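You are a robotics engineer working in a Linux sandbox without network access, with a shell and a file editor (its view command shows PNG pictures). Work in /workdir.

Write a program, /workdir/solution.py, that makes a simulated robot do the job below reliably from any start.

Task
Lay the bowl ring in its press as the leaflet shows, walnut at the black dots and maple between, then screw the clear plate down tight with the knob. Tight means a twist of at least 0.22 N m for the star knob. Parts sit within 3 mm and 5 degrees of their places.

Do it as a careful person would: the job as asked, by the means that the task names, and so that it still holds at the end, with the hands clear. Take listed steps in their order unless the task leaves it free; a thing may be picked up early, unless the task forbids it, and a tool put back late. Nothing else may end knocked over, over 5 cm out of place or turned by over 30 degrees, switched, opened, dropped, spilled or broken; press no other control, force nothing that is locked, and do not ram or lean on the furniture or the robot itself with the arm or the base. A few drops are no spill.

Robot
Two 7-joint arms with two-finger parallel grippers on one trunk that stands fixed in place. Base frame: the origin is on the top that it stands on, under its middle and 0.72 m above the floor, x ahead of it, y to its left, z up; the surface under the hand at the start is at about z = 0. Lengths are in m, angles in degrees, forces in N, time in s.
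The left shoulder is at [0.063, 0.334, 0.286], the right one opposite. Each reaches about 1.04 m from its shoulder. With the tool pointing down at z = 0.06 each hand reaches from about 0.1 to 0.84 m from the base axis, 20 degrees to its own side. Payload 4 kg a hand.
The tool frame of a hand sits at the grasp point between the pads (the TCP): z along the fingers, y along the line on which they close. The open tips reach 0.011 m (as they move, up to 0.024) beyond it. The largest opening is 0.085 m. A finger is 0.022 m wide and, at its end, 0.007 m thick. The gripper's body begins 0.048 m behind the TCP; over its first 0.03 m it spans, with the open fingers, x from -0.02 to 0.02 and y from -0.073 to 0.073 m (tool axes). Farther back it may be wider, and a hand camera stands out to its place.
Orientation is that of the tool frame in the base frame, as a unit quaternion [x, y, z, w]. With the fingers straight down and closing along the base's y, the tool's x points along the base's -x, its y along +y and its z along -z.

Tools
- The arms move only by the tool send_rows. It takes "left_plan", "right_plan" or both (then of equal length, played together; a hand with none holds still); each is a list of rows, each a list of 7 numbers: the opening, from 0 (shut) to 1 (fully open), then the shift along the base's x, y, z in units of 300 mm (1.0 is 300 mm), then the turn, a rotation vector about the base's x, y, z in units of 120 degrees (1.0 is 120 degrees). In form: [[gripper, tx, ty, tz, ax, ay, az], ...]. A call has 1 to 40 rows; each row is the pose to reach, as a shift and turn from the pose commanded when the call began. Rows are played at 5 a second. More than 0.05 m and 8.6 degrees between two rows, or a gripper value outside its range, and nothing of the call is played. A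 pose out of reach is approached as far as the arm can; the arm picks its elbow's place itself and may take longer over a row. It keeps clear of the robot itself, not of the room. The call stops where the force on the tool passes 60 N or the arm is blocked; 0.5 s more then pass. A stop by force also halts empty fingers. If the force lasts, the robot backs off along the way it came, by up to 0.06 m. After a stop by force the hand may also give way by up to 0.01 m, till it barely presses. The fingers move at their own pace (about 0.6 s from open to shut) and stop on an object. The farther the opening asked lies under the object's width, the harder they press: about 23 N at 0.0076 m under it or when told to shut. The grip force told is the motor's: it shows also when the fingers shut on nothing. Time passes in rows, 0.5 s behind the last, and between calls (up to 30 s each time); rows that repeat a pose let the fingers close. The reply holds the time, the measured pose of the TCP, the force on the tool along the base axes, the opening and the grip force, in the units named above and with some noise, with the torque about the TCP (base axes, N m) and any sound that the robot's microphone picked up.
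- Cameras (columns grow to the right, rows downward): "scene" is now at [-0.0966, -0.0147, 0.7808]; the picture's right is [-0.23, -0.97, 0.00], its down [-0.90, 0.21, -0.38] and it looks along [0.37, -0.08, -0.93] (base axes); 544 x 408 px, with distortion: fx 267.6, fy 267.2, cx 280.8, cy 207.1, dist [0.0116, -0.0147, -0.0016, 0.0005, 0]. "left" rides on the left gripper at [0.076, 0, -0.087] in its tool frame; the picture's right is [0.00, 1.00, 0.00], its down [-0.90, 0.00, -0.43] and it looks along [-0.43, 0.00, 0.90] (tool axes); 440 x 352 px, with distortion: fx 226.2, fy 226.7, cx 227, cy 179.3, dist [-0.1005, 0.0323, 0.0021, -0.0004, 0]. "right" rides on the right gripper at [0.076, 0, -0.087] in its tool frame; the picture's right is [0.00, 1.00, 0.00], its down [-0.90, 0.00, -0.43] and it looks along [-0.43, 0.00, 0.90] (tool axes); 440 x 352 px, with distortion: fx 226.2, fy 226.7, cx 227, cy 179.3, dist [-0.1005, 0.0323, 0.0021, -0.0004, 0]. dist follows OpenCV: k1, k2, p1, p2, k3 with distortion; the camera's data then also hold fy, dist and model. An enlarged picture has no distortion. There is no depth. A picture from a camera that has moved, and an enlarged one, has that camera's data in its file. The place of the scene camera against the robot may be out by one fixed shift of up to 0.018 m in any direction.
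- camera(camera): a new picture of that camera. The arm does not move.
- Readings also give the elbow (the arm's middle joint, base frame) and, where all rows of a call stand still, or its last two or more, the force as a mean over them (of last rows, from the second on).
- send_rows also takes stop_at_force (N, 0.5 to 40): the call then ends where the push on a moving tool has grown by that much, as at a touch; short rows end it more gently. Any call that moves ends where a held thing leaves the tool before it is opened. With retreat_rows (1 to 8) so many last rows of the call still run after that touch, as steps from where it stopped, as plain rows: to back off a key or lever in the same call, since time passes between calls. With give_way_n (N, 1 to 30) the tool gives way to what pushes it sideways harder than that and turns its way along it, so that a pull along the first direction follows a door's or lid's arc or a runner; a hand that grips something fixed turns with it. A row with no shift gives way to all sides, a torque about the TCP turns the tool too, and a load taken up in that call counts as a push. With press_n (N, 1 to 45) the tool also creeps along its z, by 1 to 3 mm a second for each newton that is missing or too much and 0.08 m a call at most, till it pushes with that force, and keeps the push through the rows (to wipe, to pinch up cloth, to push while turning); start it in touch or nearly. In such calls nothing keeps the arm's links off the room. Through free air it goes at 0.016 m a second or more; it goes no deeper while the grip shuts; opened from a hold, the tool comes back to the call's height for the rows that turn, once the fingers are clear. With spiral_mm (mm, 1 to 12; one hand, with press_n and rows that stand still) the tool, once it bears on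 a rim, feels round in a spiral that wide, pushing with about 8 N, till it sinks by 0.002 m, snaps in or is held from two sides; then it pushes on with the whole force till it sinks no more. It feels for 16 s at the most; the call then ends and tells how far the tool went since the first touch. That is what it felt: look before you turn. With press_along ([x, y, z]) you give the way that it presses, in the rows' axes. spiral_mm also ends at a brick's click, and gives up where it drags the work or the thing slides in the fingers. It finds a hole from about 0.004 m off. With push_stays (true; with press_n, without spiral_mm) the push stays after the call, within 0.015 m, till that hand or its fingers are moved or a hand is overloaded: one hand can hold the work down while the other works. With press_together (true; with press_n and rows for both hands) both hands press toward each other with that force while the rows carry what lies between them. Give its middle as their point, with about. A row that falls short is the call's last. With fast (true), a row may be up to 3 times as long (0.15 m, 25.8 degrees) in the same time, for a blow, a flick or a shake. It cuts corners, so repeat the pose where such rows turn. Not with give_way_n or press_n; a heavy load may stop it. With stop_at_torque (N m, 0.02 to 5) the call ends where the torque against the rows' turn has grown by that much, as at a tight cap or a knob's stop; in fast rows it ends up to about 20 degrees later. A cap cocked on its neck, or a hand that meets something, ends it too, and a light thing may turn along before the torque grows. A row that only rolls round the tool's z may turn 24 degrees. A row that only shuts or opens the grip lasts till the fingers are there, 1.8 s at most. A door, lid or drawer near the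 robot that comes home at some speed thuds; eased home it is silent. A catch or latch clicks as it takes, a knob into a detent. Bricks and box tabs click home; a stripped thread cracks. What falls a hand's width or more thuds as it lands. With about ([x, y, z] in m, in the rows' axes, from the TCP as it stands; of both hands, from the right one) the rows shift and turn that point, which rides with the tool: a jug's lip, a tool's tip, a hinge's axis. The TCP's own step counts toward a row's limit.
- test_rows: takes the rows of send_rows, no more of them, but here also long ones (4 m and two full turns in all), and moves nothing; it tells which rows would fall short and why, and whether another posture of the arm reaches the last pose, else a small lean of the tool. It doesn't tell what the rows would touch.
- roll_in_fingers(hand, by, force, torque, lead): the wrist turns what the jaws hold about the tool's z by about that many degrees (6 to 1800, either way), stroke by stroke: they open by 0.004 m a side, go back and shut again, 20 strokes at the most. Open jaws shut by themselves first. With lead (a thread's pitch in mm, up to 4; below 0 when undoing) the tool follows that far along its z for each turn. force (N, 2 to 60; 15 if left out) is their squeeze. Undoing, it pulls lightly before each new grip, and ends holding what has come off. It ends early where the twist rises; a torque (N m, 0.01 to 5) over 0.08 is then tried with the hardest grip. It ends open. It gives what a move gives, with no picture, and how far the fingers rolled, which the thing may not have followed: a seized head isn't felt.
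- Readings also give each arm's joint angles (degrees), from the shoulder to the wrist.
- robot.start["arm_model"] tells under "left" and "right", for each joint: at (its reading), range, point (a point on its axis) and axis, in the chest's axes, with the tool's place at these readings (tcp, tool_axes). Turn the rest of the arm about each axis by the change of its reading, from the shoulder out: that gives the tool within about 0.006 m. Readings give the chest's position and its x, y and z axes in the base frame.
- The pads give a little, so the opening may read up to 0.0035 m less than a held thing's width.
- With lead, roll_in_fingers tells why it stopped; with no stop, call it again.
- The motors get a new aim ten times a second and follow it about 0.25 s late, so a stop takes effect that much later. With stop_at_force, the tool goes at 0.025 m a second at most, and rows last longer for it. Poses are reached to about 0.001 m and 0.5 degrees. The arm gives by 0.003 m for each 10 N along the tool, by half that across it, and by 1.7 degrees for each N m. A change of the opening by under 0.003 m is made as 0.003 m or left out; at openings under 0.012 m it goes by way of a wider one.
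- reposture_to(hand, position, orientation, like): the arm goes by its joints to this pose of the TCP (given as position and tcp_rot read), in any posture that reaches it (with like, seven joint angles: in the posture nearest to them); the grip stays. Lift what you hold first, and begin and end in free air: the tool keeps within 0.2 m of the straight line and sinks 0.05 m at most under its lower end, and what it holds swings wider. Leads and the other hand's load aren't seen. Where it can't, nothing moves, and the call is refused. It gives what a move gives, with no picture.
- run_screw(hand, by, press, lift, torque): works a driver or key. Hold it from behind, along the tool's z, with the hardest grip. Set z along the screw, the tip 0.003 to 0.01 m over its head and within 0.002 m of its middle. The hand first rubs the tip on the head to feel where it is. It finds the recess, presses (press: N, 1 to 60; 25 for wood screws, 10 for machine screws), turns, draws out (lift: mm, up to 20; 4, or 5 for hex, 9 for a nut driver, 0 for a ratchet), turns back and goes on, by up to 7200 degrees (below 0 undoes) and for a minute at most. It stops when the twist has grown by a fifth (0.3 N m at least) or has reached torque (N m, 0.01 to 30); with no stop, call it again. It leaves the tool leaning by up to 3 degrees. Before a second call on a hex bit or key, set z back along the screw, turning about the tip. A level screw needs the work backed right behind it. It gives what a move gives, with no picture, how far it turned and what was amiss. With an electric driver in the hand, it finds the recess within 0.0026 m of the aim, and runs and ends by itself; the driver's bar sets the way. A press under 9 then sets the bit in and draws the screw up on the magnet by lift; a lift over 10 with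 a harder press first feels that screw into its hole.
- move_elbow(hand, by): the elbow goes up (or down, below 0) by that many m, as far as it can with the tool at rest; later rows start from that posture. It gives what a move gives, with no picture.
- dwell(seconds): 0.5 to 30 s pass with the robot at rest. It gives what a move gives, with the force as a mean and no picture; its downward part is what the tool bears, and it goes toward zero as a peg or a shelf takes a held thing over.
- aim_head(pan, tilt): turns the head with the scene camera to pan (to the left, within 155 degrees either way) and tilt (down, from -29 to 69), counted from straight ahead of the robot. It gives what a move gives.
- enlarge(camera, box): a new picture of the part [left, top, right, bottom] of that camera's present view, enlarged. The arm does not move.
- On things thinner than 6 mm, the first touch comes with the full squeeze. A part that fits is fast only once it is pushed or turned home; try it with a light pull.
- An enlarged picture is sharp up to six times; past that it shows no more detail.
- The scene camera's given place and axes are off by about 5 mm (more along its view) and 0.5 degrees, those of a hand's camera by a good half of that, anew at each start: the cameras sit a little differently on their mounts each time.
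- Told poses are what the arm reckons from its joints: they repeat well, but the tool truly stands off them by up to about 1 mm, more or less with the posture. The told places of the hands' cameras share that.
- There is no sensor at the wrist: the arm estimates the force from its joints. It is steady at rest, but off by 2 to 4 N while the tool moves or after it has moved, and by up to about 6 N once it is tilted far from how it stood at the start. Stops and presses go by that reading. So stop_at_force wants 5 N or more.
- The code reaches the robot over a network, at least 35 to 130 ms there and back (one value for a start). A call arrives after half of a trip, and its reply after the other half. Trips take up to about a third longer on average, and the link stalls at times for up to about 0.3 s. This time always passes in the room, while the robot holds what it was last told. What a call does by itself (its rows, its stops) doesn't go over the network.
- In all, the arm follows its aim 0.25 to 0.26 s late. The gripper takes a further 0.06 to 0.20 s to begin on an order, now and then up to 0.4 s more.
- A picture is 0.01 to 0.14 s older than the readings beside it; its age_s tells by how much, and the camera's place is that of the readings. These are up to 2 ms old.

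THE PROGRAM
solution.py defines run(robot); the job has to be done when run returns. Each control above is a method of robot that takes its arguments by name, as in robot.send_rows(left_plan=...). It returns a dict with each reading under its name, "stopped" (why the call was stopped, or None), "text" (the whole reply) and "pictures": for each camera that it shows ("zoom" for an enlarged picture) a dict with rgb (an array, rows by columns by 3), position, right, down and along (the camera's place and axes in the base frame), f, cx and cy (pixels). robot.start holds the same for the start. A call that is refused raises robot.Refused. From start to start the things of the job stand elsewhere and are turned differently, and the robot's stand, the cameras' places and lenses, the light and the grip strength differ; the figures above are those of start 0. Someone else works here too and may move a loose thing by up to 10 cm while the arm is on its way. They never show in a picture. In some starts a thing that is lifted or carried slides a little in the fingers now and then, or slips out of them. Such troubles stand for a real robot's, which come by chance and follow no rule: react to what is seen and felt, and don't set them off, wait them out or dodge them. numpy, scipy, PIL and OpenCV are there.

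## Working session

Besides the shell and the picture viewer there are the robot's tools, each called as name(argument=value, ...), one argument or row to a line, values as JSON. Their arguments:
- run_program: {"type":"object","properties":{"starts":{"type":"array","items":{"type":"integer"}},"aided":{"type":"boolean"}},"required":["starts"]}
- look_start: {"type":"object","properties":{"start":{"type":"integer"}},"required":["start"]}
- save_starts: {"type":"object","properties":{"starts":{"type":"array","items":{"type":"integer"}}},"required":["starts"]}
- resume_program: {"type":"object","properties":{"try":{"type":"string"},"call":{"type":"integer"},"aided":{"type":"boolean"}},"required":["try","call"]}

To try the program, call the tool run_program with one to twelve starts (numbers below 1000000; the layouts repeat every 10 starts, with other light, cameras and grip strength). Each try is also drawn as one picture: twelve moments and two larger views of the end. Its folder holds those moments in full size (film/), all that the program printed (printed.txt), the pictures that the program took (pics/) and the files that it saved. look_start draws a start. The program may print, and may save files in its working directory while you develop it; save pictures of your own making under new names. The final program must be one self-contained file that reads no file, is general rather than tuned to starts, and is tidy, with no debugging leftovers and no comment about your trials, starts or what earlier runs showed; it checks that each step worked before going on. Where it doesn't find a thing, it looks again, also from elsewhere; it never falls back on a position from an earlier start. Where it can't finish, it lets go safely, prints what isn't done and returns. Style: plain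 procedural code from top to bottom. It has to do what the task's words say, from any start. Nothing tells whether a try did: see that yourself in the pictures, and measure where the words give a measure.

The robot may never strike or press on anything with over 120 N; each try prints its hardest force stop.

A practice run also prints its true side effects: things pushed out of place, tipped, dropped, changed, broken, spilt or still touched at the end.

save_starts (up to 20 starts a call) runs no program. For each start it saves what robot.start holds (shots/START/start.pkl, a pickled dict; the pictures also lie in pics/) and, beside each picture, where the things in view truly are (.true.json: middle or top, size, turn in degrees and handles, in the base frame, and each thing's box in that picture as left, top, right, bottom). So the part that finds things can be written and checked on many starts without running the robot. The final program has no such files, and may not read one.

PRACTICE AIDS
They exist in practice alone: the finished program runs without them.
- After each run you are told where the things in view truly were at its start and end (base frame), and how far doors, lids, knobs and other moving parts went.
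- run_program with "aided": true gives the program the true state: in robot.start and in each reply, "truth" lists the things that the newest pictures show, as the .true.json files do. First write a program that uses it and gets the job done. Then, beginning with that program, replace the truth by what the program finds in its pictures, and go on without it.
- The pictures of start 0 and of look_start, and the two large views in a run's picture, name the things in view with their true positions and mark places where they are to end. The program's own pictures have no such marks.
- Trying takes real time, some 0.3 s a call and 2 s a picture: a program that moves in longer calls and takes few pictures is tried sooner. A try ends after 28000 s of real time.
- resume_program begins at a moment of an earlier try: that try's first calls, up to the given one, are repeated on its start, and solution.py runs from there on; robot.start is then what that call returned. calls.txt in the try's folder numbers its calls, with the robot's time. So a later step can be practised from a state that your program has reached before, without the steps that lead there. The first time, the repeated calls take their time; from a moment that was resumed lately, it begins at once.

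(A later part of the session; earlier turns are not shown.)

```bash
cd /workdir && cat src/c_move.py src/g_fetch.py
```

```text
# ---------------------------------------------------------------- moving

def tool_pose(job, hand):
    return (np.array(job.reading[hand + "_position"]),
            Rotation.from_quat(job.reading[hand + "_tcp_rot"]).as_matrix())


def command(job, hand, control, aim=None, **arguments):
    """Call a control that moves a hand; keep the readings and the pose that it now aims at."""
    if control != "send_rows":
        arguments["hand"] = hand
    try:
        reply = getattr(job.robot, control)(**arguments)
    except job.robot.Refused as refusal:
        raise Trouble(f"the {hand} arm refused: {refusal}")
    job.reading.update(reply)
    stopped = reply["stopped"]
    job.aim[hand] = tool_pose(job, hand) if aim is None or stopped else aim
    guarded = any(key.startswith(("stop_at", "press_n", "torque")) for key in arguments)
    if stopped and ("left the tool" in stopped or not guarded):
        raise Trouble(stopped)
    return reply


def travel(job, hand, goal):
    """Go through free air to a posture."""
    if goal is None:
        raise Trouble(f"the {hand} arm cannot reach there")
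    route = plan_route(job, hand, goal)
    _, _, positions, all_axes = arm_chain(hand, np.array(route))
    for q, aim in zip(route, zip(positions, all_axes)):
        command(job, hand, "reposture_to", aim, position=aim[0].tolist(), like=q.tolist(),
                orientation=Rotation.from_matrix(aim[1]).as_quat().tolist())


def play(job, hand, shifts, twists, aim=None, **options):
    """Play rows of shifts and turns from the commanded pose."""
    opening = np.full(len(shifts), job.opening[hand] / FULL_OPENING)
    options[hand + "_plan"] = np.c_[opening, shifts / 0.3, twists / 120].tolist()
    return command(job, hand, "send_rows", aim, **options)


def move(job, hand, position, axes=None, rest=0, **options):
    """Move the tool in a straight line."""
    start, start_axes = job.aim[hand]
    axes = start_axes if axes is None else axes
    shift = position - start
    twist = Rotation.from_matrix(axes @ start_axes.T).as_rotvec(degrees=True)
    count = int(max(np.linalg.norm(shift) / 0.02, np.linalg.norm(twist) / 6) + 1)
    shares = np.minimum(np.arange(1, count + rest + 1) / count, 1)[:, None]
    reply = play(job, hand, shares * shift, shares * twist, (position, axes), **options)
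    if reply["stopped"]:
        share = (job.aim[hand][0] - start) @ shift / (shift @ shift)
        job.aim[hand] = (start + share * shift, axes)
    return reply


def set_opening(job, hand, width):
    job.opening[hand] = width
    move(job, hand, job.aim[hand][0], rest=2)
    return job.reading[hand + "_width"]


def park(job, hand):
    """Swing an arm out to its side, away from the work."""
    if np.abs(job.reading[hand + "_joint angles"] - PARKED).max() > 10:
        travel(job, hand, PARKED)


def posture_over(job, hand, point, height, pitches=(0, 20, 40), headings=range(0, 360, 30)):
    """A near and easy posture with the tool aimed at a point from that far above, or None."""
    best = (None, np.inf)
    for pitch, heading in product(pitches, headings):
        if pitch / 8 < best[1]:
            axes = tool_axes(level(heading), pitch)
            q, cost = best_posture(job, hand, point - height * axes[:, 2], axes)
            best = min(best, (q, cost + pitch / 8), key=lambda option: option[1])
    return best[0]


# ---------------------------------------------------------------- fetching a part

def grips_of(part):
    """Directions along which the jaws can close, the widths met, and how poor each grip is."""
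    x, y, z = part.axes.T
    if part.kind in WOODS:
        grips = [(x, 0.028, 0), (y, 0.05, 3), (z, 0.022, 0)]
    else:
        width = KNOB_WIDTH if part.kind == "knob" else 0.036
        grips = [(part.axes @ level(a), width, 0) for a in range(0, 180, 15)]
    return [(sign * closing, width, flaw) for closing, width, flaw in grips for sign in (1, -1)
            if abs(closing[2]) < 0.65]


def grasp_pose(job, part, closing, width, pitch):
    """The tool's pose for a grip, shifted or raised to keep the fingers clear, and its drawback."""
    axes, aside = tool_axes(closing, pitch), np.cross(closing, up(1))
    reach = 0.012 if part.kind in WOODS else 0.005
    shifts = np.array(list(product(np.linspace(-reach, reach, 5), (-0.0045, 0, 0.0045))))
    positions = (part.position - (FINGER_TIP - shape_of(part.kind).depth) * axes[:, 2]
                 + shifts @ np.array([aside, closing]))
    fingers = np.array([[x, side * (width / 2 + FINGER_PLAY + out), FINGER_TIP - back]
                        for x in np.linspace(-0.011, 0.011, 5) for side in (1, -1)
                        for out, back in ((0, 0), (0.004, 0), (0.008, 0), (0.013, 0.014),
                                          (0.02, 0.03))])
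    fingers = positions[:, None] + fingers @ axes.T
    rises = np.maximum(known_heights(job, fingers) + 0.0015 - fingers[..., 2], 0).max(1)
    if part.kind == "plate":
        rises = np.maximum(rises, 0.011 * np.linalg.norm(np.cross(axes[:, 2], part.axes[:, 2])))
    offsets = np.abs((part.clutter - part.position) @ np.c_[aside, closing] - shifts[:, None])
    in_the_way = np.all(np.abs(offsets - [0, width / 2 + 0.01]) < [0.012, 0.006], axis=2)
    crowding = in_the_way.sum(1) * CLUTTER_CELL ** 2 / (0.024 * 0.012)
    drawbacks = 800 * rises + 8 * np.sqrt(crowding) + np.abs(shifts) @ [200, 300]
    best = drawbacks.argmin()
    plain = rises[best] < 0.002 and shifts[best, 0] == 0 and pitch == 0
    return positions[best] + up(rises[best]), axes, drawbacks[best], plain


def lies_plainly(job, part):
    """Whether a part stands upright on the bench, and not on the edge of the press."""
    foot = placed(shape_of(part.kind).foot, (part.position, part.axes))
    return is_level(part) and foot[:, 2].min() < 0.002 and not covered(
        foot, polygon(np.sqrt(2) * BOARD_HALF, 4, 45), press_pose(job), -0.003).any()


def plan_grasp(job, part, slot=None):
    """The cheapest grasp of a part. A direct one lets the main hand take it to its place."""
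    best = SimpleNamespace(cost=np.inf)
    for pitch, hand, (closing, width, flaw) in product(
            (0, 13, 26, 39), (job.main, OTHER[job.main]), grips_of(part)):
        cost = pitch / 10 + flaw + 6 * abs(closing[2]) + 0.5 * job.random.random()
        if cost + 5 * (hand != job.main) >= best.cost:
            continue
        position, axes, drawback, plain = grasp_pose(job, part, closing, width, pitch)
        direct = hand == job.main and plain and not flaw and lies_plainly(job, part)
        cost += drawback + 4 * (not direct) + (hand != job.main)
        if cost >= best.cost or drawback > 25:
            continue
        hover = position + (max(0.07, HOVER - position[2]) / axes[2, 2]) * axes[:, 2]
        q, strain = best_posture(job, hand, [hover, position], axes)
        if q is None:
            continue
        if direct and slot is not None:
            place, seated = slot_pose(job, slot)
            end = best_posture(job, hand, place * [1, 1, 0] + up(HOVER), seated @ part.axes.T @ axes)[0]
            direct = end is not None
            cost += np.abs(end - q).max() / 150 if direct else 4
        if cost + strain < best.cost:
            best = SimpleNamespace(cost=cost + strain, hand=hand, posture=q, closing=closing,
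                                   pitch=pitch, width=width, direct=direct, part=part,
                                   drawback=drawback)
    if np.isinf(best.cost):
        raise Trouble(f"the {part.kind} lies out of reach")
    print("grasp", part.kind, best.hand, best.pitch, best.closing.round(2), best.width, best.direct, round(best.drawback, 1), round(best.cost, 1))
    return best


def holds(job):
    hand = job.held.hand
    return job.reading[hand + "_grip_force"] > 8 and job.reading[hand + "_width"] > SHUT + 0.003


def look_again(job, grasp):
    """From over a part, see exactly how it lies, and fit the grasp to that."""
    old = grasp.part
    parts = look_at(job, grasp.hand, old.position)
    for part in parts:
        remember(job, part)
    if not parts:
        job.empty.append(old.position)
        raise Trouble(f"the {old.kind} is no longer there")
    part = parts[0]
    closings = [closing for closing, width, _ in grips_of(part) if width == grasp.width]
    closing = max(closings, key=lambda closing: closing @ grasp.closing, default=np.zeros(3))
    if (part.kind != old.kind or closing @ grasp.closing < 0.8
            or abs(part.axes[:, 2] @ old.axes[:, 2]) < 0.9 or is_level(part) != is_level(old)):
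        raise Trouble(f"the {old.kind} lies differently now")
    position, axes, drawback, plain = grasp_pose(job, part, closing, grasp.width, grasp.pitch)
    if drawback > grasp.drawback + 3:
        raise Trouble(f"the {old.kind} needs another grip")
    job.seen = [other for other in job.seen if other is not part]
    grasp.part, grasp.closing = part, closing
    grasp.direct &= plain and lies_plainly(job, part)


def take(job, grasp, look=True):
    """Go over a part, grip it and lift it."""
    hand, kind = grasp.hand, grasp.part.kind
    park(job, OTHER[hand])
    set_opening(job, hand, grasp.width + 2 * FINGER_PLAY)
    travel(job, hand, grasp.posture)
    if look:
        look_again(job, grasp)
    position, axes, _, _ = grasp_pose(job, grasp.part, grasp.closing, grasp.width, grasp.pitch)
    move(job, hand, position - (0.026 if look else 0.05) * axes[:, 2], axes)
    if move(job, hand, position, stop_at_force=8)["stopped"]:
        grasp.direct &= np.linalg.norm(position - job.aim[hand][0]) < 0.002
        move(job, hand, job.aim[hand][0] - 0.001 * axes[:, 2])
    job.held, (position, axes) = grasp, job.aim[hand]
    grasp.direct &= abs(set_opening(job, hand, SHUT) - grasp.width + 0.001) < 0.003
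    grasp.part.position = grasp.part.position - (grasp.part.position - position) @ axes[:, 1] * axes[:, 1]
    grasp.tool = position, axes
    if holds(job):
        foot = placed(shape_of(kind).foot, (grasp.part.position, grasp.part.axes))
        job.load = np.c_[(foot - position) @ axes, np.full(len(foot), 0.01)]
        move(job, hand, position + up(max(HOVER - position[2], CARRY - foot[:, 2].min())))
    if not holds(job):
        raise Trouble(f"the {kind} did not come along")


def back_off(job, hand):
    """Draw the fingers back along their length to a safe height."""
    position, axes = job.aim[hand]
    if position[2] < HOVER - 0.005:
        move(job, hand, position + (HOVER - position[2]) * axes[:, 2] / axes[2, 2])


def let_go(job, gap=0.012):
    hand = job.held.hand
    job.held, job.load = None, np.zeros((0, 4))
    set_opening(job, hand, min(job.reading[hand + "_width"] + gap, FULL_OPENING))
    back_off(job, hand)


def free_places(job, part):
    """Bare places on the bench that suit the main hand, the nearest to a part first."""
    spots, grid = scan_bench(job, "scene"), job.bench
    bare = job.bare & (np.abs(grid - job.press).max(2) > BOARD_HALF) & (grid[..., 0] > 0.05)
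    for other in spots + job.seen:
        bare &= apart(grid, other.position) > shape_of(other.kind).radius
    bare = cv2.morphologyEx(np.uint8(bare), cv2.MORPH_CLOSE, disc(3))
    room = cv2.distanceTransform(np.pad(bare, 1), cv2.DIST_L2, 5)[1:-1, 1:-1] * BENCH_CELL
    reach = apart(grid, SHOULDER[job.main])
    good = (room > shape_of(part.kind).radius + 0.025) & (reach > 0.3) & (reach < 0.68)
    places = grid[::4, ::4][good[::4, ::4]]
    return places[np.argsort(np.linalg.norm(places - part.position, axis=1))]


def rightings(grasp):
    """Turns that level the held part as far as the tool can lean, the fullest first."""
    top, tool = grasp.part.axes[:, 2], grasp.tool[1]
    tops = [top, -top] if grasp.part.kind in WOODS else [top]
    turns = []
    for top, share in product(tops, np.linspace(1, 0, 19)):
        hinge = np.cross(top, up(1)) if abs(top[2]) < 0.99 else tool[:, 1]
        angle = np.arccos(np.clip(top[2], -1, 1))
        change = Rotation.from_rotvec(share * angle * hinge / np.linalg.norm(hinge)).as_matrix()
        if (change @ tool)[2, 2] < -level(56)[0]:
            turns.append(((1 - share) * angle, change))
    turns.sort(key=lambda option: option[0])
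    return [change for _, change in turns[:2] + turns[4::4]]


def plan_set_down(job):
    """A bare place for the held part: the arm's posture over it, the tool's pose, the part there."""
    hand, part, (tool_position, tool) = job.held.hand, job.held.part, job.held.tool
    places = free_places(job, part)
    for righting in rightings(job.held):
        best = (np.inf,)
        for place in places[:30].tolist() + places[30::4].tolist():
            distance = 10 * np.linalg.norm(place - part.position)
            if distance > best[0]:
                break
            for heading in range(0, 360, 40):
                change = turn("Z", heading) @ righting
                there = SimpleNamespace(kind=part.kind, axes=change @ part.axes, clutter=part.clutter[:0])
                there.position = place + up(rest_height(part.kind, there.axes))
                position = there.position + change @ (tool_position - part.position)
                q, strain = best_posture(job, hand, [position + up(CARRY), position], change @ tool)
                cost = distance + strain + 0.5 * job.random.random()
                if cost < best[0]:
                    best = (cost, q, position, there)
        if np.isfinite(best[0]):
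            return best[1:]
    raise Trouble(f"there is no room to put the {part.kind} down")


def set_aside(job):
    """Put the held part down where the main hand can take it well."""
    hand = job.held.hand
    q, position, part = plan_set_down(job)
    print("   set aside at", part.position.round(3), part.axes[2].round(2))
    travel(job, hand, q)
    move(job, hand, position + up(0.02))
    move(job, hand, position - up(0.008), stop_at_force=6)
    let_go(job, 0.012 if is_level(part) else 0.024)
    if is_level(part):
        remember(job, part)


def fetch(job, kind, slot=None):
    """Get a part of a kind into the main hand, held upright."""
    for _ in range(4):
        grasp = plan_grasp(job, find_part(job, kind), slot)
        take(job, grasp)
        if grasp.direct:
            return
        set_aside(job)
    raise Trouble(f"no good grip on the {kind} was found")
```

```bash
cd /workdir && cat src/h_lay.py src/i_clamp.py src/j_main.py
```

```text
# ---------------------------------------------------------------- laying the ring

def lower(job, place, height):
    """Go down over a place till the held part bears on something; gives the tool's height."""
    move(job, job.main, place * [1, 1, 0] + up(height), stop_at_force=8)
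    return job.reading[job.main + "_position"][2]


def wiggle(job, axes, size):
    """Press lightly and circle ever less widely, so that a segment slips off the chamfers."""
    position = job.aim[job.main][0]
    angles = np.radians(np.arange(1, 21) * 45)[:, None]
    sizes = size * np.clip(np.linspace(1.8, 0, 20), 0, 1)[:, None]
    shifts = sizes * (np.sin(angles) * axes[:, 0] + 0.6 * np.cos(angles) * axes[:, 1])
    play(job, job.main, shifts, np.zeros_like(shifts), press_n=8)
    height = job.reading[job.main + "_position"][2]
    job.aim[job.main] = (position * [1, 1, 0] + up(height - 0.002), axes)
    return height


def lay_segment(job, slot):
    """Rest a segment on the fence, where the gap is wider, slide it inward and seat it."""
    kind, hand = WOODS[slot % 2], job.main
    fetch(job, kind, slot)
    place, seated = slot_pose(job, slot)
    place, axes = place * [1, 1, 0], seated @ job.held.part.axes.T @ job.held.tool[1]
    beside = place + 0.005 * seated[:, 0]
    travel(job, hand, best_posture(job, hand, place + up(HOVER), axes)[0])
    move(job, hand, beside + up(0.085), axes)
    on_fence = lower(job, beside, 0.053)
    print("   fence", on_fence)
    if not 0.055 < on_fence < 0.069:
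        raise Trouble(f"the {kind} did not come down on the fence")
    move(job, hand, place + up(on_fence + 0.001))
    print("   first", round(on_fence - lower(job, place, on_fence - 0.012), 4))
    for size in (0.0015, 0.003):
        depth = on_fence - wiggle(job, axes, size)
        print("   depth", round(depth, 4))
        if depth > FENCE_TOP - BOARD_TOP - 0.0012:
            break
    else:
        raise Trouble(f"the {kind} did not go into its place")
    move(job, hand, job.aim[hand][0] + up(0.002))
    let_go(job, 0.006)
    job.laid.add(slot)


def inspect_press(job):
    """See what sits right in the press, and take off whatever else lies on it."""
    for _ in range(8):
        scan = compare_views(view_all_round(job, job.press), job.press)
        stray = None
        if job.plate_astray:
            stray = find_stray(job, scan, "plate")
            job.plate_astray = stray is not None
        if stray is None and not job.plate_on:
            job.laid = {slot for slot in range(8)
                        if slot_content(job, scan, slot) == WOODS[slot % 2]}
        if stray is None and (job.plate_on or len(job.laid) < 8):
            stray = find_stray(job, scan, "knob" if job.plate_on else "maple")
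        if stray is None:
            job.in_doubt = False
            return
        if stray.kind == "plate" and apart(stray.position, job.press) < 0.004:
            travel(job, job.main, over_rod(job, HOVER))
            job.plate_on = is_down(job, "plate")
            job.plate_astray = not job.plate_on
            if job.plate_on:
                continue
        take(job, plan_grasp(job, stray), look=False)
        set_aside(job)
    raise Trouble("the press could not be cleared")


# ---------------------------------------------------------------- plate and knob

def over_rod(job, height):
    """A posture over the rod from which the wrist can turn far in the sense that tightens."""
    postures = [best_posture(job, job.main, job.press + up(height), tool_axes(level(heading)))[0]
                for heading in range(0, 360, 20)]
    return min((q for q in postures if q is not None), default=None,
               key=lambda q: abs(SIDE[job.main] * q[6] + 135))


def gap_under(job, kind):
    """How far the plate or the knob is above its seat, as seen from over the rod; None if unseen."""
    seat = job.press + up(rest_height(kind, np.eye(3)) + (RING_TOP if kind == "plate" else BOSS_TOP))
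    picture = take_picture(job, job.main, seat, 0.045)
    slides = [job.aim[job.main][1][:, 1], up(1)]
    fits = [fit_edges(picture, kind, (seat + up(gap), turn("Z", heading)), slides, up(1), 0.004)
            for gap in (0, 0.006) for heading in range(0, shape_of(kind).period, 15)]
    pose, fit = max(fits, key=lambda option: option[1])
    print("   gap", kind, (pose[0] - seat).round(4), round(heading_of(pose[1][:, 0]), 1), round(fit, 2))
    return pose[0][2] - seat[2] if fit > 0.42 and apart(pose[0], seat) < 0.003 else None


def is_down(job, kind):
    gap = gap_under(job, kind)
    return gap is not None and gap < 0.003


def twist_about_rod(job, angle, step, **options):
    """Turn the tool where it is, in the sense that tightens."""
    twists = np.arange(step, angle + step, step)[:, None] * up(-1)
    return play(job, job.main, np.zeros_like(twists), twists, **options)


def lay_plate(job):
    """Thread the plate on the rod, boss up, and lower it onto the ring."""
    hand = job.main
    fetch(job, "plate")
    hang = job.held.tool[0][2]
    travel(job, hand, posture_over(job, hand, job.press, hang + CARRY, [0]))
    move(job, hand, job.press + OFF + up(hang + ROD_TOP + 0.012))
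    height = lower(job, job.press + OFF, hang + RING_TOP - 0.004)
    if height > hang + ROD_TOP - 0.008:
        move(job, hand, job.aim[hand][0], rest=3, press_n=10, spiral_mm=4)
        height = lower(job, tool_pose(job, hand)[0], hang + RING_TOP - 0.004)
    print("   plate at", round(height - hang - RING_TOP, 4))
    if height > hang + RING_TOP + 0.012:
        raise Trouble("the plate did not go down the rod")
    let_go(job)
    move(job, hand, job.press + up(HOVER))
    job.plate_on = is_down(job, "plate")
    if not job.plate_on:
        job.in_doubt = job.plate_astray = True
        raise Trouble("the plate does not lie flat on the ring")


def start_knob(job):
    """Press the knob on the rod and turn it till a light pull no longer takes it off."""
    hand = job.main
    fetch(job, "knob")
    hang = job.held.tool[0][2]
    travel(job, hand, over_rod(job, hang + CARRY))
    height = lower(job, job.press + OFF, hang + ROD_TOP - 0.004)
    print("   knob at", round(height - hang - ROD_TOP, 4))
    if height > hang + ROD_TOP + 0.012:
        raise Trouble("the knob did not come down on the rod")
    twist_about_rod(job, 280, 14, press_n=7)
    if not move(job, hand, job.aim[hand][0] + up(0.01), stop_at_force=12)["stopped"]:
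        raise Trouble("the knob did not take the thread")
    job.knob_on = True
    let_go(job)


def straddle_knob(job):
    """Bring the open fingers down round the knob on the rod."""
    hand = job.main
    set_opening(job, hand, KNOB_WIDTH + 0.02)
    travel(job, hand, over_rod(job, HOVER))
    gap = gap_under(job, "knob")
    if gap is None:
        job.knob_on, job.in_doubt = False, True
        raise Trouble("the knob is not on the rod")
    star = job.press + up(BOSS_TOP + gap + rest_height("knob", np.eye(3)))
    if move(job, hand, star + up(FINGER_TIP - shape_of("knob").depth), stop_at_force=10)["stopped"]:
        raise Trouble("the fingers did not get round the knob")


def measure_twist(job):
    """Turn the knob on till the fingers slip on it; gives the twist that it withstands."""
    key = job.main + "_wrist_torque"
    idle = twist_about_rod(job, 12, 4)[key][2]
    set_opening(job, job.main, SHUT)
    try:
        twist = twist_about_rod(job, 40, 4)[key][2] - idle
        print("   twist", twist)
        return twist
    finally:
        set_opening(job, job.main, KNOB_WIDTH + 0.02)


def tighten_knob(job):
    """Run the knob down, then check by the twist and by eye that it is tight on the plate."""
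    hand = job.main
    straddle_knob(job)
    for _ in range(5):
        if command(job, hand, "roll_in_fingers", by=1800, force=15, torque=TIGHTEN_TO,
                   lead=THREAD_PITCH_MM)["stopped"]:
            break
    back_off(job, hand)
    straddle_knob(job)
    tight = any(measure_twist(job) > 1.5 * TIGHT for _ in range(3))
    back_off(job, hand)
    job.tight = tight and is_down(job, "knob")
    if not job.tight:
        raise Trouble("the knob is not tight on the plate")


# ---------------------------------------------------------------- the job

def next_step(job):
    """Do the first thing that is still to be done, in the order of the leaflet."""
    open_slots = [slot for slot in (0, 2, 4, 6, 1, 3, 5, 7) if slot not in job.laid]
    if job.press_heading is None:
        calibrate(job)
    elif job.in_doubt:
        inspect_press(job)
    elif open_slots:
        lay_segment(job, open_slots[0])
        job.in_doubt = len(open_slots) == 1
    elif not job.plate_on:
        lay_plate(job)
    elif not job.knob_on:
        start_knob(job)
    else:
        tighten_knob(job)


def note_mishap(job):
    """A part that was in the hand near the press may have ended up on it."""
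    if job.held and apart(job.aim[job.held.hand][0], job.press) < 0.27:
        job.in_doubt = True
        job.plate_astray |= job.held.part.kind == "plate"


def free_hands(job):
    """Put down what is still held, and bring the hands up."""
    if job.held and holds(job):
        position = job.aim[job.held.hand][0]
        height = job.held.tool[0][2] - job.held.part.position[2] + CARRY + 0.015
        move(job, job.held.hand, position + up(max(0, height - position[2])))
        set_aside(job)
    elif job.held:
        let_go(job)
    for hand in SIDE:
        back_off(job, hand)


def work(job):
    """Go on, after mishaps too, till the knob is tight or one step has failed too often."""
    mishaps = Counter()
    while not job.tight:
        try:
            free_hands(job)
            next_step(job)
        except Trouble as trouble:
            print(f"Mishap: {trouble}.")
            progress = len(job.laid) + job.plate_on + job.knob_on
            mishaps[progress] += 1
            if mishaps[progress] == MISHAPS_PER_STEP:
                raise
            note_mishap(job)


def stand_clear(job):
    """Leave nothing in the hands and the arms out of the way, as far as that can be done."""
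    for step, *arguments in ((free_hands,), (park, "left"), (park, "right")) * 2:
        try:
            step(job, *arguments)
        except Trouble as trouble:
            print(f"Mishap: {trouble}.")


def run(robot):
    job = begin(robot)
    try:
        survey(job)
    except Trouble as trouble:
        print(f"Nothing is done: {trouble}.")
        return
    try:
        work(job)
        print("The ring is laid and the plate is screwed down tight.")
    except Trouble:
        steps = {f"{8 - len(job.laid)} segments are not laid": len(job.laid) == 8,
                 "the plate is not on": job.plate_on, "the knob is not tight": job.tight}
        print("Giving up:", "; ".join(text for text, done in steps.items() if not done) + ".")
    stand_clear(job)
```

```bash
cd /workdir && cat src/d_see.py src/e_parts.py
```

```text
# ---------------------------------------------------------------- pictures

def project(picture, points):
    """Pixels at which points of the base frame show."""
    offset = np.asarray(points, float) - picture["position"]
    depth = np.maximum(offset @ picture["along"], 1e-3)
    x, y = offset @ picture["right"] / depth, offset @ picture["down"] / depth
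    if "dist" in picture:
        k1, k2, p1, p2, k3 = picture["dist"]
        r2 = np.minimum(x * x + y * y, 2.5)
        gain = 1 + r2 * (k1 + r2 * (k2 + r2 * k3))
        x, y = (x * gain + 2 * p1 * x * y + p2 * (r2 + 2 * x * x),
                y * gain + 2 * p2 * x * y + p1 * (r2 + 2 * y * y))
    return np.stack([picture["f"] * x + picture["cx"],
                     picture.get("fy", picture["f"]) * y + picture["cy"]], -1)


def sample(image, pixels):
    """An image's values at a grid of pixels; NaN outside it."""
    pixels = np.clip(pixels, -9999, 9999).astype(np.float32)
    return cv2.remap(image.astype(np.float32), pixels[..., 0], pixels[..., 1], cv2.INTER_LINEAR,
                     borderValue=(np.nan,) * 4)


def remounted(picture, error):
    """The picture with its camera shifted and turned by a mounting error, in its own axes."""
    axes = np.c_[picture["right"], picture["down"], picture["along"]]
    right, down, along = (axes @ Rotation.from_rotvec(error[3:]).as_matrix()).T
    return dict(picture, position=picture["position"] + axes @ error[:3],
                right=right, down=down, along=along)


def take_picture(job, camera, target=None, radius=None):
    """A whole picture, or one enlarged to show that radius around a target."""
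    if target is None:
        picture = job.robot.camera(camera=camera)["pictures"][camera]
    else:
        lens = camera_now(job, camera)
        height, width = lens["rgb"].shape[:2]
        half = lens["f"] * radius / ((target - lens["position"]) @ lens["along"])
        half = np.minimum(half * np.array([width / height, 1]), [width / 2, height / 2])
        middle = np.clip(project(lens, target), half, np.array([width, height]) - half)
        box = np.clip(np.r_[middle - half, middle + half], 0, [width, height] * 2)
        picture = job.robot.enlarge(camera=camera, box=box.round().tolist())["pictures"]["zoom"]
    picture = remounted(picture, job.mount_error[camera])
    if camera != "scene":
        picture["fingers"] = finger_mask(job, camera, picture)
    return picture


def finger_mask(job, hand, picture):
    """The pixels of a hand camera's picture that its own fingers cover."""
    half = job.reading[hand + "_width"] / 2
    tip = FINGER_TIP - 0.012 * (2 * half / FULL_OPENING) ** 3
    finger = [(half, tip), (half + 0.007, tip), (half + 0.02, tip - 0.03), (half + 0.03, -0.05),
              (half, tip - 0.04)]
    palm = finger[2:] + [(0, -0.05), (0, -0.04)]
    bodies = [np.array([[x, side * y, z] for y, z in outline for x in (-0.018, 0.012)])
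              for side in (1, -1) for outline in (finger, palm)]
    return np.any([fill_outline(picture, placed(body, tool_pose(job, hand))) for body in bodies], 0)


def camera_now(job, camera):
    """The data of a camera as it stands, worked out from an earlier picture."""
    lens = job.lens[camera]
    if camera == "scene":
        return lens
    position, axes = tool_pose(job, camera)
    return dict(lens, position=position + axes @ lens["position"],
                **{key: axes @ lens[key] for key in ("right", "down", "along")})


def ground_grid(middle, half_x, half_y, cell):
    """A level grid of points; rows run along x, columns along y."""
    x, y = np.meshgrid(np.arange(-half_x, half_x, cell), np.arange(-half_y, half_y, cell),
                       indexing="ij")
    return middle + np.stack([x, y, np.zeros_like(x)], -1)


def disc(size):
    return cv2.getStructuringElement(cv2.MORPH_ELLIPSE, (size, size))


def tints(rgb):
    """Red over blue, red over green and brightness, as logarithms."""
    red, green, blue = np.moveaxis(np.log(rgb.astype(np.float32) + 4), 2, 0)
    overexposed = rgb[..., 0] > 247
    red = np.where(overexposed, np.maximum(red, green + 0.8 * (green - blue)), red)
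    return np.stack([red - blue, red - green, green], -1)


def tints_against_bench(picture):
    """The picture's tints less those of the blue bench top, which cancels the light's cast."""
    image = tints(picture["rgb"])
    pixels = image.reshape(-1, 3)
    pixels = pixels[pixels[:, 2] > np.percentile(pixels[:, 2], 20)]
    blue = pixels[pixels[:, 0] < np.percentile(pixels[:, 0], 4) + 0.17]
    return image - np.median(blue, axis=0)


def fill_outline(picture, points):
    """Mask of the pixels that a convex body covers."""
    mask = np.zeros(picture["rgb"].shape[:2], np.uint8)
    pixels = np.clip(project(picture, points), -3000, 3000)
    return cv2.fillConvexPoly(mask, cv2.convexHull((pixels * 8).round().astype(np.int32)), 1,
                              shift=3) > 0


def prism(outline, *heights):
    return np.array([[x, y, z] for z in heights for x, y in outline])


def polygon(radius, corners, first=0.0):
    return [radius * level(first + 360 * k / corners)[:2] for k in range(corners)]


def placed(points, pose):
    return pose[0] + points @ pose[1].T


# ---------------------------------------------------------------- the room and the press

def strongest_line(points, length):
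    """The line across the view, of at most that length, which most points lie on."""
    best = (0, None)
    for heading in np.arange(-30, 30.1, 1.0):
        ahead, aside = points @ level(heading), points @ level(heading + 90)
        for distance in np.unique((ahead / 0.004).round()) * 0.004:
            on = np.sort(aside[np.abs(ahead - distance) < 0.005])
            if len(on) > best[0]:
                counts = np.searchsorted(on, on + length) - np.arange(len(on))
                first = int(counts.argmax())
                if counts[first] > best[0]:
                    best = (counts[first], (heading, distance, on[first:first + counts[first]]))
    if best[0] < 30:
        return None
    heading, distance, on = best[1]
    middle = distance * level(heading) + (on[0] + on[-1]) / 2 * level(heading + 90)
    return SimpleNamespace(middle=middle, normal=level(heading), half_width=length - np.ptp(on) / 2)


def find_room(picture):
    """The wall and the foot of the leaflet: where the blue bench top ends, away from the robot."""
    grid = ground_grid(np.array([0.65, 0, 0]), 0.4, 0.9, 0.005)
    view = sample(tints_against_bench(picture), project(picture, grid))
    blue = (view[..., 0] < 0.2) & (view[..., 2] > -0.8)
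    ends = blue[:-11] & blue[2:-9] & blue[3:-8] & ~blue[4:-7] & ~blue[5:-6]
    white = (view[5:-6, :, 0] < 0.55) & (view[5:-6, :, 2] > 0.3)
    wood = view[11:, :, 0] > 0.65
    points = grid[2:-9]
    return strongest_line(points[ends & wood & ~white], 2.0), \
        strongest_line(points[ends & white], 2 * LEAFLET_HALF_WIDTH + 0.01)


def find_press(picture):
    """The middle of the press: a white hub and a white fence on a yellow board."""
    cell = 0.004
    grid = ground_grid(np.array([0.25, 0, FENCE_TOP]), 0.45, 0.7, cell)
    warm = np.nan_to_num(sample(tints_against_bench(picture), project(picture, grid))[..., 0])
    radius = np.linalg.norm(ground_grid(np.zeros(3), 0.102, 0.102, cell) + [0.002, 0.002, 0], axis=2)
    bands = [cv2.filter2D(warm, -1, band / band.sum(), borderType=cv2.BORDER_CONSTANT)
             for band in (np.float32((radius > a) & (radius < b))
                          for a, b in ((0, 0.03), (0.042, 0.06), (0.069, 0.079), (0.087, 0.096)))]
    score = np.minimum(bands[1], bands[3]) - np.maximum(bands[0], bands[2])
    best = np.unravel_index(score.argmax(), score.shape)
    return grid[best] * [1, 1, 0] if score[best] > 0.15 else None


def find_dots(picture, middle):
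    """The places of the four black dots on the fence, in their order; None if unseen."""
    cell = 0.0007
    grid = ground_grid(middle + up(FENCE_TOP), 0.12, 0.12, cell)
    view = sample(picture["rgb"].max(2), project(picture, grid))
    view = np.nan_to_num(view, nan=np.nanmedian(view))
    around = cv2.morphologyEx(view, cv2.MORPH_CLOSE, disc(19))
    dark = cv2.GaussianBlur(1 - view / np.maximum(around, 1), (0, 0), 3)
    peaks = (dark == cv2.dilate(dark, np.ones((15, 15)))) & (dark > 0.4)
    peaks &= np.abs(apart(grid, middle) - DOT_CIRCLE) < 0.04
    spots = []
    for row, column in np.argwhere(peaks):
        window = np.s_[max(row - 9, 0):row + 10, max(column - 9, 0):column + 10]
        weight = np.clip((0.7 - view[window] / around[row, column]) / 0.3, 0, 1)
        if 0.5 < weight.sum() * cell ** 2 / (np.pi * DOT_RADIUS ** 2) < 1.6:
            spots.append(np.tensordot(weight, grid[window], 2) / weight.sum())
    for four in combinations(spots, 4):
        centre = np.mean(four, axis=0)
        four = np.array(sorted(four, key=lambda spot: heading_of(spot - centre)))
        headings = np.array([heading_of(spot - centre) for spot in four]) - 90 * np.arange(4)
        if np.ptp(headings) < 3 and np.allclose(np.linalg.norm(four - centre, axis=1),
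                                                DOT_CIRCLE, atol=0.004):
            return four
    return None


# ---------------------------------------------------------------- the loose parts

def shape_of(kind):
    """The body of a part that the fingers take: a prism about the part's origin.

    A segment's x points at its long side. Depth is how far the finger tips go
    past the origin; the foot is what the part stands on.
    """
    if kind == "plate":
        return SimpleNamespace(outline=polygon(0.0177, 24), half=0.009, depth=0.005, radius=0.071,
                               foot=prism(polygon(0.071, 12), -0.019), period=10)
    if kind == "knob":
        star = [(0.0201 + 0.0016 * np.cos(np.radians(6 * a))) * level(a)[:2]
                for a in range(0, 360, 10)]
        foot = np.vstack([prism(polygon(0.0087, 12), -0.0165), prism(polygon(0.0215, 12), -0.0065)])
        return SimpleNamespace(outline=star, half=0.0065, depth=0.008, radius=0.022, foot=foot,
                               period=60)
    trapezoid = [(0.014, -0.026), (0.014, 0.026), (-0.014, 0.0144), (-0.014, -0.0144)]
    return SimpleNamespace(outline=trapezoid, half=0.011, depth=0.001, radius=0.03,
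                           foot=prism(trapezoid, -0.011), period=360)


def rest_height(kind, axes):
    """How high a part's origin is when it touches a level top, turned like that."""
    return -(np.vstack([corners_of(kind), shape_of(kind).foot]) @ axes[2]).min()


def corners_of(kind):
    shape = shape_of(kind)
    return prism(shape.outline, -shape.half, shape.half)


def press_pose(job):
    return job.press, turn("Z", job.press_heading)


def press_mask(job, picture):
    press = press_pose(job)
    board = prism(polygon(np.sqrt(2) * (BOARD_HALF + 0.001), 4, 45), 0, BOARD_TOP)
    ring = prism(polygon(0.07, 8, 22.5), BOARD_TOP, BOARD_TOP + 0.022)
    return fill_outline(picture, placed(board, press)) | fill_outline(picture, placed(ring, press))


def kind_of(warm, red, bright):
    """The part that has these tints against the bench."""
    redness = red - 0.4 * warm
    if redness > RED:
        return "knob"
    if redness - 0.1 * bright > 0.055:
        return "walnut"
    return "plate" if warm > 0.76 and warm - 0.3 * bright > 0.68 else "maple"


def wood_of(tint):
    return "walnut" if kind_of(*tint) == "walnut" else "maple"


def beyond_leaflet(job, points):
    """Which points lie over or under the leaflet."""
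    offset = points - job.leaflet.middle
    return (offset @ job.leaflet.normal > 0) & (
        np.abs(offset @ np.cross(up(1), job.leaflet.normal)) < job.leaflet.half_width)


def spot_parts(job, picture):
    """The loose parts that a picture shows on the bench: rough place, likely kind, and light."""
    cell = 0.002
    grid = ground_grid(np.array([0.25, 0, 0.014]), 0.55, 0.9, cell)
    pixels = project(picture, grid)
    view = cv2.GaussianBlur(sample(tints_against_bench(picture), pixels), (0, 0), 0.7)
    hidden = beyond_leaflet(job, grid) | ~(sample(press_mask(job, picture), pixels) < 0.5)
    hidden |= (grid - job.wall.middle) @ job.wall.normal > -0.02
    hidden |= np.abs((grid - job.press) @ np.cross(up(1), job.wall.normal)) > BENCH_HALF_WIDTH
    unseen = ~(sample(picture.get("fingers", picture["rgb"][..., 0] < 0), pixels) < 0.5)
    warm = (view[..., 0] > WARM) & (view[..., 2] > -1.5) & ~hidden & ~unseen
    solid = cv2.morphologyEx(np.uint8(warm), cv2.MORPH_OPEN, disc(7))
    count, labels, boxes, _ = cv2.connectedComponentsWithStats(solid)
    spots = []
    for label in range(1, count):
        left, top, wide, high, area = boxes[label]
        if not 3.5e-4 < area * cell ** 2 < 7e-3 or max(wide, high) * cell > 0.14:
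            continue
        window = np.s_[max(top - 12, 0):top + high + 12, max(left - 12, 0):left + wide + 12]
        blob = np.uint8(labels[window] == label)
        if np.sum(cv2.dilate(blob, disc(3)) & unseen[window]) > 4:
            continue
        around = view[window][(cv2.dilate(blob, disc(21)) > cv2.dilate(blob, disc(7)))
                              & ~hidden[window] & ~unseen[window]]
        bench = around[around[:, 0] < 0.2]
        on_bench = len(bench) > 0.25 * len(around)
        light = np.array([0, 0, 0.5 * np.median(bench[:, 2]) if on_bench else 0])
        points, colours = grid[window][blob > 0], view[window][blob > 0] - light
        lengthwise = np.linalg.svd(points - points.mean(0), full_matrices=False)[0][:, 0]
        pieces = max(1, round(area * cell ** 2 / 1.8e-3))
        for piece in np.array_split(np.argsort(lengthwise), pieces):
            tint = np.median(colours[piece], axis=0)
            kind = kind_of(*tint)
            on_plate = kind in LIGHT_KINDS and np.mean(around[:, 0] < WARM) > 0.7
            if (on_bench or on_plate) and tint[2] > -1.1:
                spots.append(SimpleNamespace(kind=kind, position=points[piece].mean(0), light=light))
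    return spots


def match_outline(job, picture, kind, near):
    """For each way of resting, the pose near a place whose outline best covers a part's tint."""
    cell, height = 0.001, 0.014
    grid = ground_grid(near * [1, 1, 0] + up(height), 0.06, 0.06, cell)
    pixels = project(picture, grid)
    view = sample(tints_against_bench(picture), pixels)
    votes = np.clip((view[..., 0] - WARM + 0.08) / 0.1, -1, 1)
    votes[(view[..., 1] - 0.4 * view[..., 0] > RED) != (kind == "knob")] = -1
    votes[~(sample(press_mask(job, picture), pixels) < 0.5) | ~(view[..., 2] > -1.6)] = -0.1
    votes = np.nan_to_num(votes)
    eye, matches = picture["position"], []
    for rest in rests_of(kind):
        best = SimpleNamespace(score=-np.inf)
        origin = grid[60, 60] * [1, 1, 0] + up(rest_height(kind, rest))
        for heading in range(0, shape_of(kind).period if abs(rest[2, 2]) > 0.99 else 360, 10):
            pose = (origin, turn("Z", heading) @ rest)
            corners = placed(corners_of(kind), pose)
            flat = eye + (corners - eye) * (height - eye[2]) / (corners[:, 2:] - eye[2])
            outline = ((flat - grid[15, 15])[:, 1::-1] / cell * 8).round().astype(np.int32)
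            body = cv2.fillConvexPoly(np.zeros((91, 91), np.float32), cv2.convexHull(outline), 1,
                                      shift=3)
            template = body - 0.5 * (cv2.dilate(body, disc(7)) - body)
            scores = cv2.matchTemplate(votes, template, cv2.TM_CCORR)
            row, column = np.unravel_index(scores.argmax(), scores.shape)
            if scores[row, column] > best.score:
                best = SimpleNamespace(
                    kind=kind, score=scores[row, column], axes=pose[1],
                    position=origin + cell * np.array([row - 15, column - 15, 0]),
                    cover=np.mean(votes[row:row + 91, column:column + 91][body > 0] > 0))
        matches.append(best)
    return matches


def visible_edges(kind, pose, eye):
    """Points on the edges that show from the eye, and the edges' directions, in part axes."""
    shape, corners = shape_of(kind), corners_of(kind)
    eye, count = (eye - pose[0]) @ pose[1], len(shape.outline)
    after = (np.arange(count) + 1) % count
    normals = np.cross(corners[after] - corners[:count], up(1))
    facing = np.sum(normals * (eye - corners[:count]), axis=1) > 0
    edges = []
    for i, j in enumerate(after):
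        if facing[i] or eye[2] < -shape.half:
            edges.append(corners[[i, j]])
        if facing[i] or eye[2] > shape.half:
            edges.append(corners[[count + i, count + j]])
        if facing[i] != facing[j] or (count == 4 and facing[i]):
            edges.append(corners[[j, count + j]])
    if kind == "plate":
        hole = prism(polygon(0.0043, 16), shape.half, shape.half)
        edges += [hole[[i, i + 1]] for i in range(16)]
    points, directions = [], []
    for start, end in edges:
        pieces = 1 + int(np.linalg.norm(end - start) / 0.0025)
        points += [start + (k + 0.5) / pieces * (end - start) for k in range(pieces)]
        directions += [(end - start) / np.linalg.norm(end - start)] * pieces
    return np.array(points), np.array(directions)


def fit_edges(picture, kind, pose, slides, hinge, reach):
    """Slide a part along two directions and turn it about an axis till its edges fit the picture.

    Gives the pose and a measure of the fit between 0 and 1.
    """
    log = np.log(picture["rgb"].astype(np.float32) + 15)
    colours = np.stack([log.mean(2), 1.5 * (log[..., 0] - log[..., 2]),
                        2.5 * (log[..., 0] + log[..., 2] - 2 * log[..., 1]) / 2], -1)
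    scale = picture["f"] / ((pose[0] - picture["position"]) @ picture["along"])
    step = min(0.001, reach / 3)
    while step > 0.00008:
        blur = max(0.9, 0.5 * step * scale)
        smooth = cv2.GaussianBlur(colours, (0, 0), blur)
        slope_v, slope_u = np.gradient(smooth * 2.5 * blur, axis=(0, 1))
        points, directions = visible_edges(kind, pose, picture["position"])
        offsets = np.arange(-round(reach / step), round(reach / step) + 1) * step
        trials = np.stack(np.meshgrid(offsets, offsets, offsets), -1).reshape(-1, 3)
        positions = pose[0] + trials[:, :2] @ np.array(slides)
        all_axes = Rotation.from_rotvec(trials[:, 2:] / 0.028 * hinge).as_matrix() @ pose[1]
        pixels, ahead = (project(picture, positions[:, None] + p @ all_axes.transpose(0, 2, 1))
                         for p in (points, points + 0.001 * directions))
        along = ahead - pixels
        along /= np.linalg.norm(along, axis=2, keepdims=True) + 1e-9
        across = sample(slope_u, pixels) * along[..., 1:] - sample(slope_v, pixels) * along[..., :1]
        contrast = np.nan_to_num(np.linalg.norm(across, axis=2))
        scores = np.mean(contrast / (contrast + 0.2), axis=1)
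        best = int(scores.argmax())
        pose, reach, step = (positions[best], all_axes[best]), 1.6 * step, 0.4 * step
    return pose, scores[best]


def rests_of(kind):
    """The ways in which a part can rest on a level top, the proper one first."""
    if kind in WOODS:
        return [np.eye(3)] + [turn("YZ", [90, -face]) for face in (0, 180, 112.5)]
    if kind == "knob":
        return [np.eye(3), turn("Y", 180)] + [turn("YZ", [tilt, spin]) for tilt in (38, 90)
                                              for spin in (0, 20, 40)]
    return [np.eye(3)]


def knob_likeness(picture, pose):
    """How well the red star and the black collar, posed like that, agree with the picture."""
    rim = np.array(shape_of("knob").outline)
    lobes = [np.vstack([np.roll(rim, 3 - k, axis=0)[:7], [0, 0]]) for k in range(0, len(rim), 6)]
    star = np.any([fill_outline(picture, placed(prism(lobe, -0.0065, 0.0065), pose))
                   for lobe in lobes], axis=0)
    collar = fill_outline(picture, placed(prism(polygon(0.0087, 12), -0.0165, -0.0065), pose))
    if (picture["position"] - pose[0]) @ pose[1][:, 2] < -0.0065:
        star &= ~collar
    collar &= ~star
    warm, red, bright = np.moveaxis(tints_against_bench(picture), 2, 0)
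    is_red = (red - 0.4 * warm > RED) & fill_outline(picture, placed(2 * corners_of("knob"), pose))
    is_black = (bright < -0.5) & ~is_red
    wrong = np.sum(star != is_red) + np.sum(collar & ~is_black) - 0.5 * np.sum(collar & is_black)
    return 1 - wrong / max(is_red.sum(), 1)


def is_level(part):
    return part.axes[2, 2] > 0.995


def locate_part(job, picture, spot):
    """The kind and exact pose of a part that was spotted in a picture; None if no shape fits."""
    kinds = LIGHT_KINDS if spot.kind in LIGHT_KINDS else [spot.kind]
    matches = [match for kind in kinds for match in match_outline(job, picture, kind, spot.position)]
    enough = 0.8 * max(match.score for match in matches)
    matches = [match for match in matches if match.cover > 0.7 and match.score > enough]
    for part in matches:
        pose = (part.position, part.axes)
        pose, part.fit = fit_edges(picture, part.kind, pose, np.eye(3)[:2], up(1), 0.004)
        if part.kind == "knob":
            for hinge, reach in ((pose[1][:, 2], 0.005), (up(1), 0.002)):
                pose, part.fit = fit_edges(picture, "knob", pose, np.eye(3)[:2], hinge, reach)
            part.fit *= knob_likeness(picture, pose)
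        part.position, part.axes = pose
        part.fit += 0.03 * is_level(part) - 0.05 * (part.kind != spot.kind)
    if not matches:
        return None
    part = max(matches, key=lambda match: match.fit)
    part.others = [(m.kind, round(float(m.fit), 2)) for m in matches if m is not part]
    image, pose = tints_against_bench(picture), (part.position, part.axes)
    core, own = (fill_outline(picture, placed(scale * corners_of(part.kind), pose))
                 for scale in (0.8, 1.15))
    if not core.any():
        return None
    if part.kind in WOODS:
        part.kind = wood_of(np.median(image[core], axis=0) - spot.light)
    grid = ground_grid(part.position * [1, 1, 0] + up(BOARD_TOP), 0.06, 0.06, CLUTTER_CELL)
    pixels = project(picture, grid)
    view = sample(image, pixels)
    own |= picture.get("fingers", False)
    part.clutter = grid[(view[..., 0] > WARM) & (view[..., 2] > -1.1) & (sample(own, pixels) < 0.5)]
    return part
```

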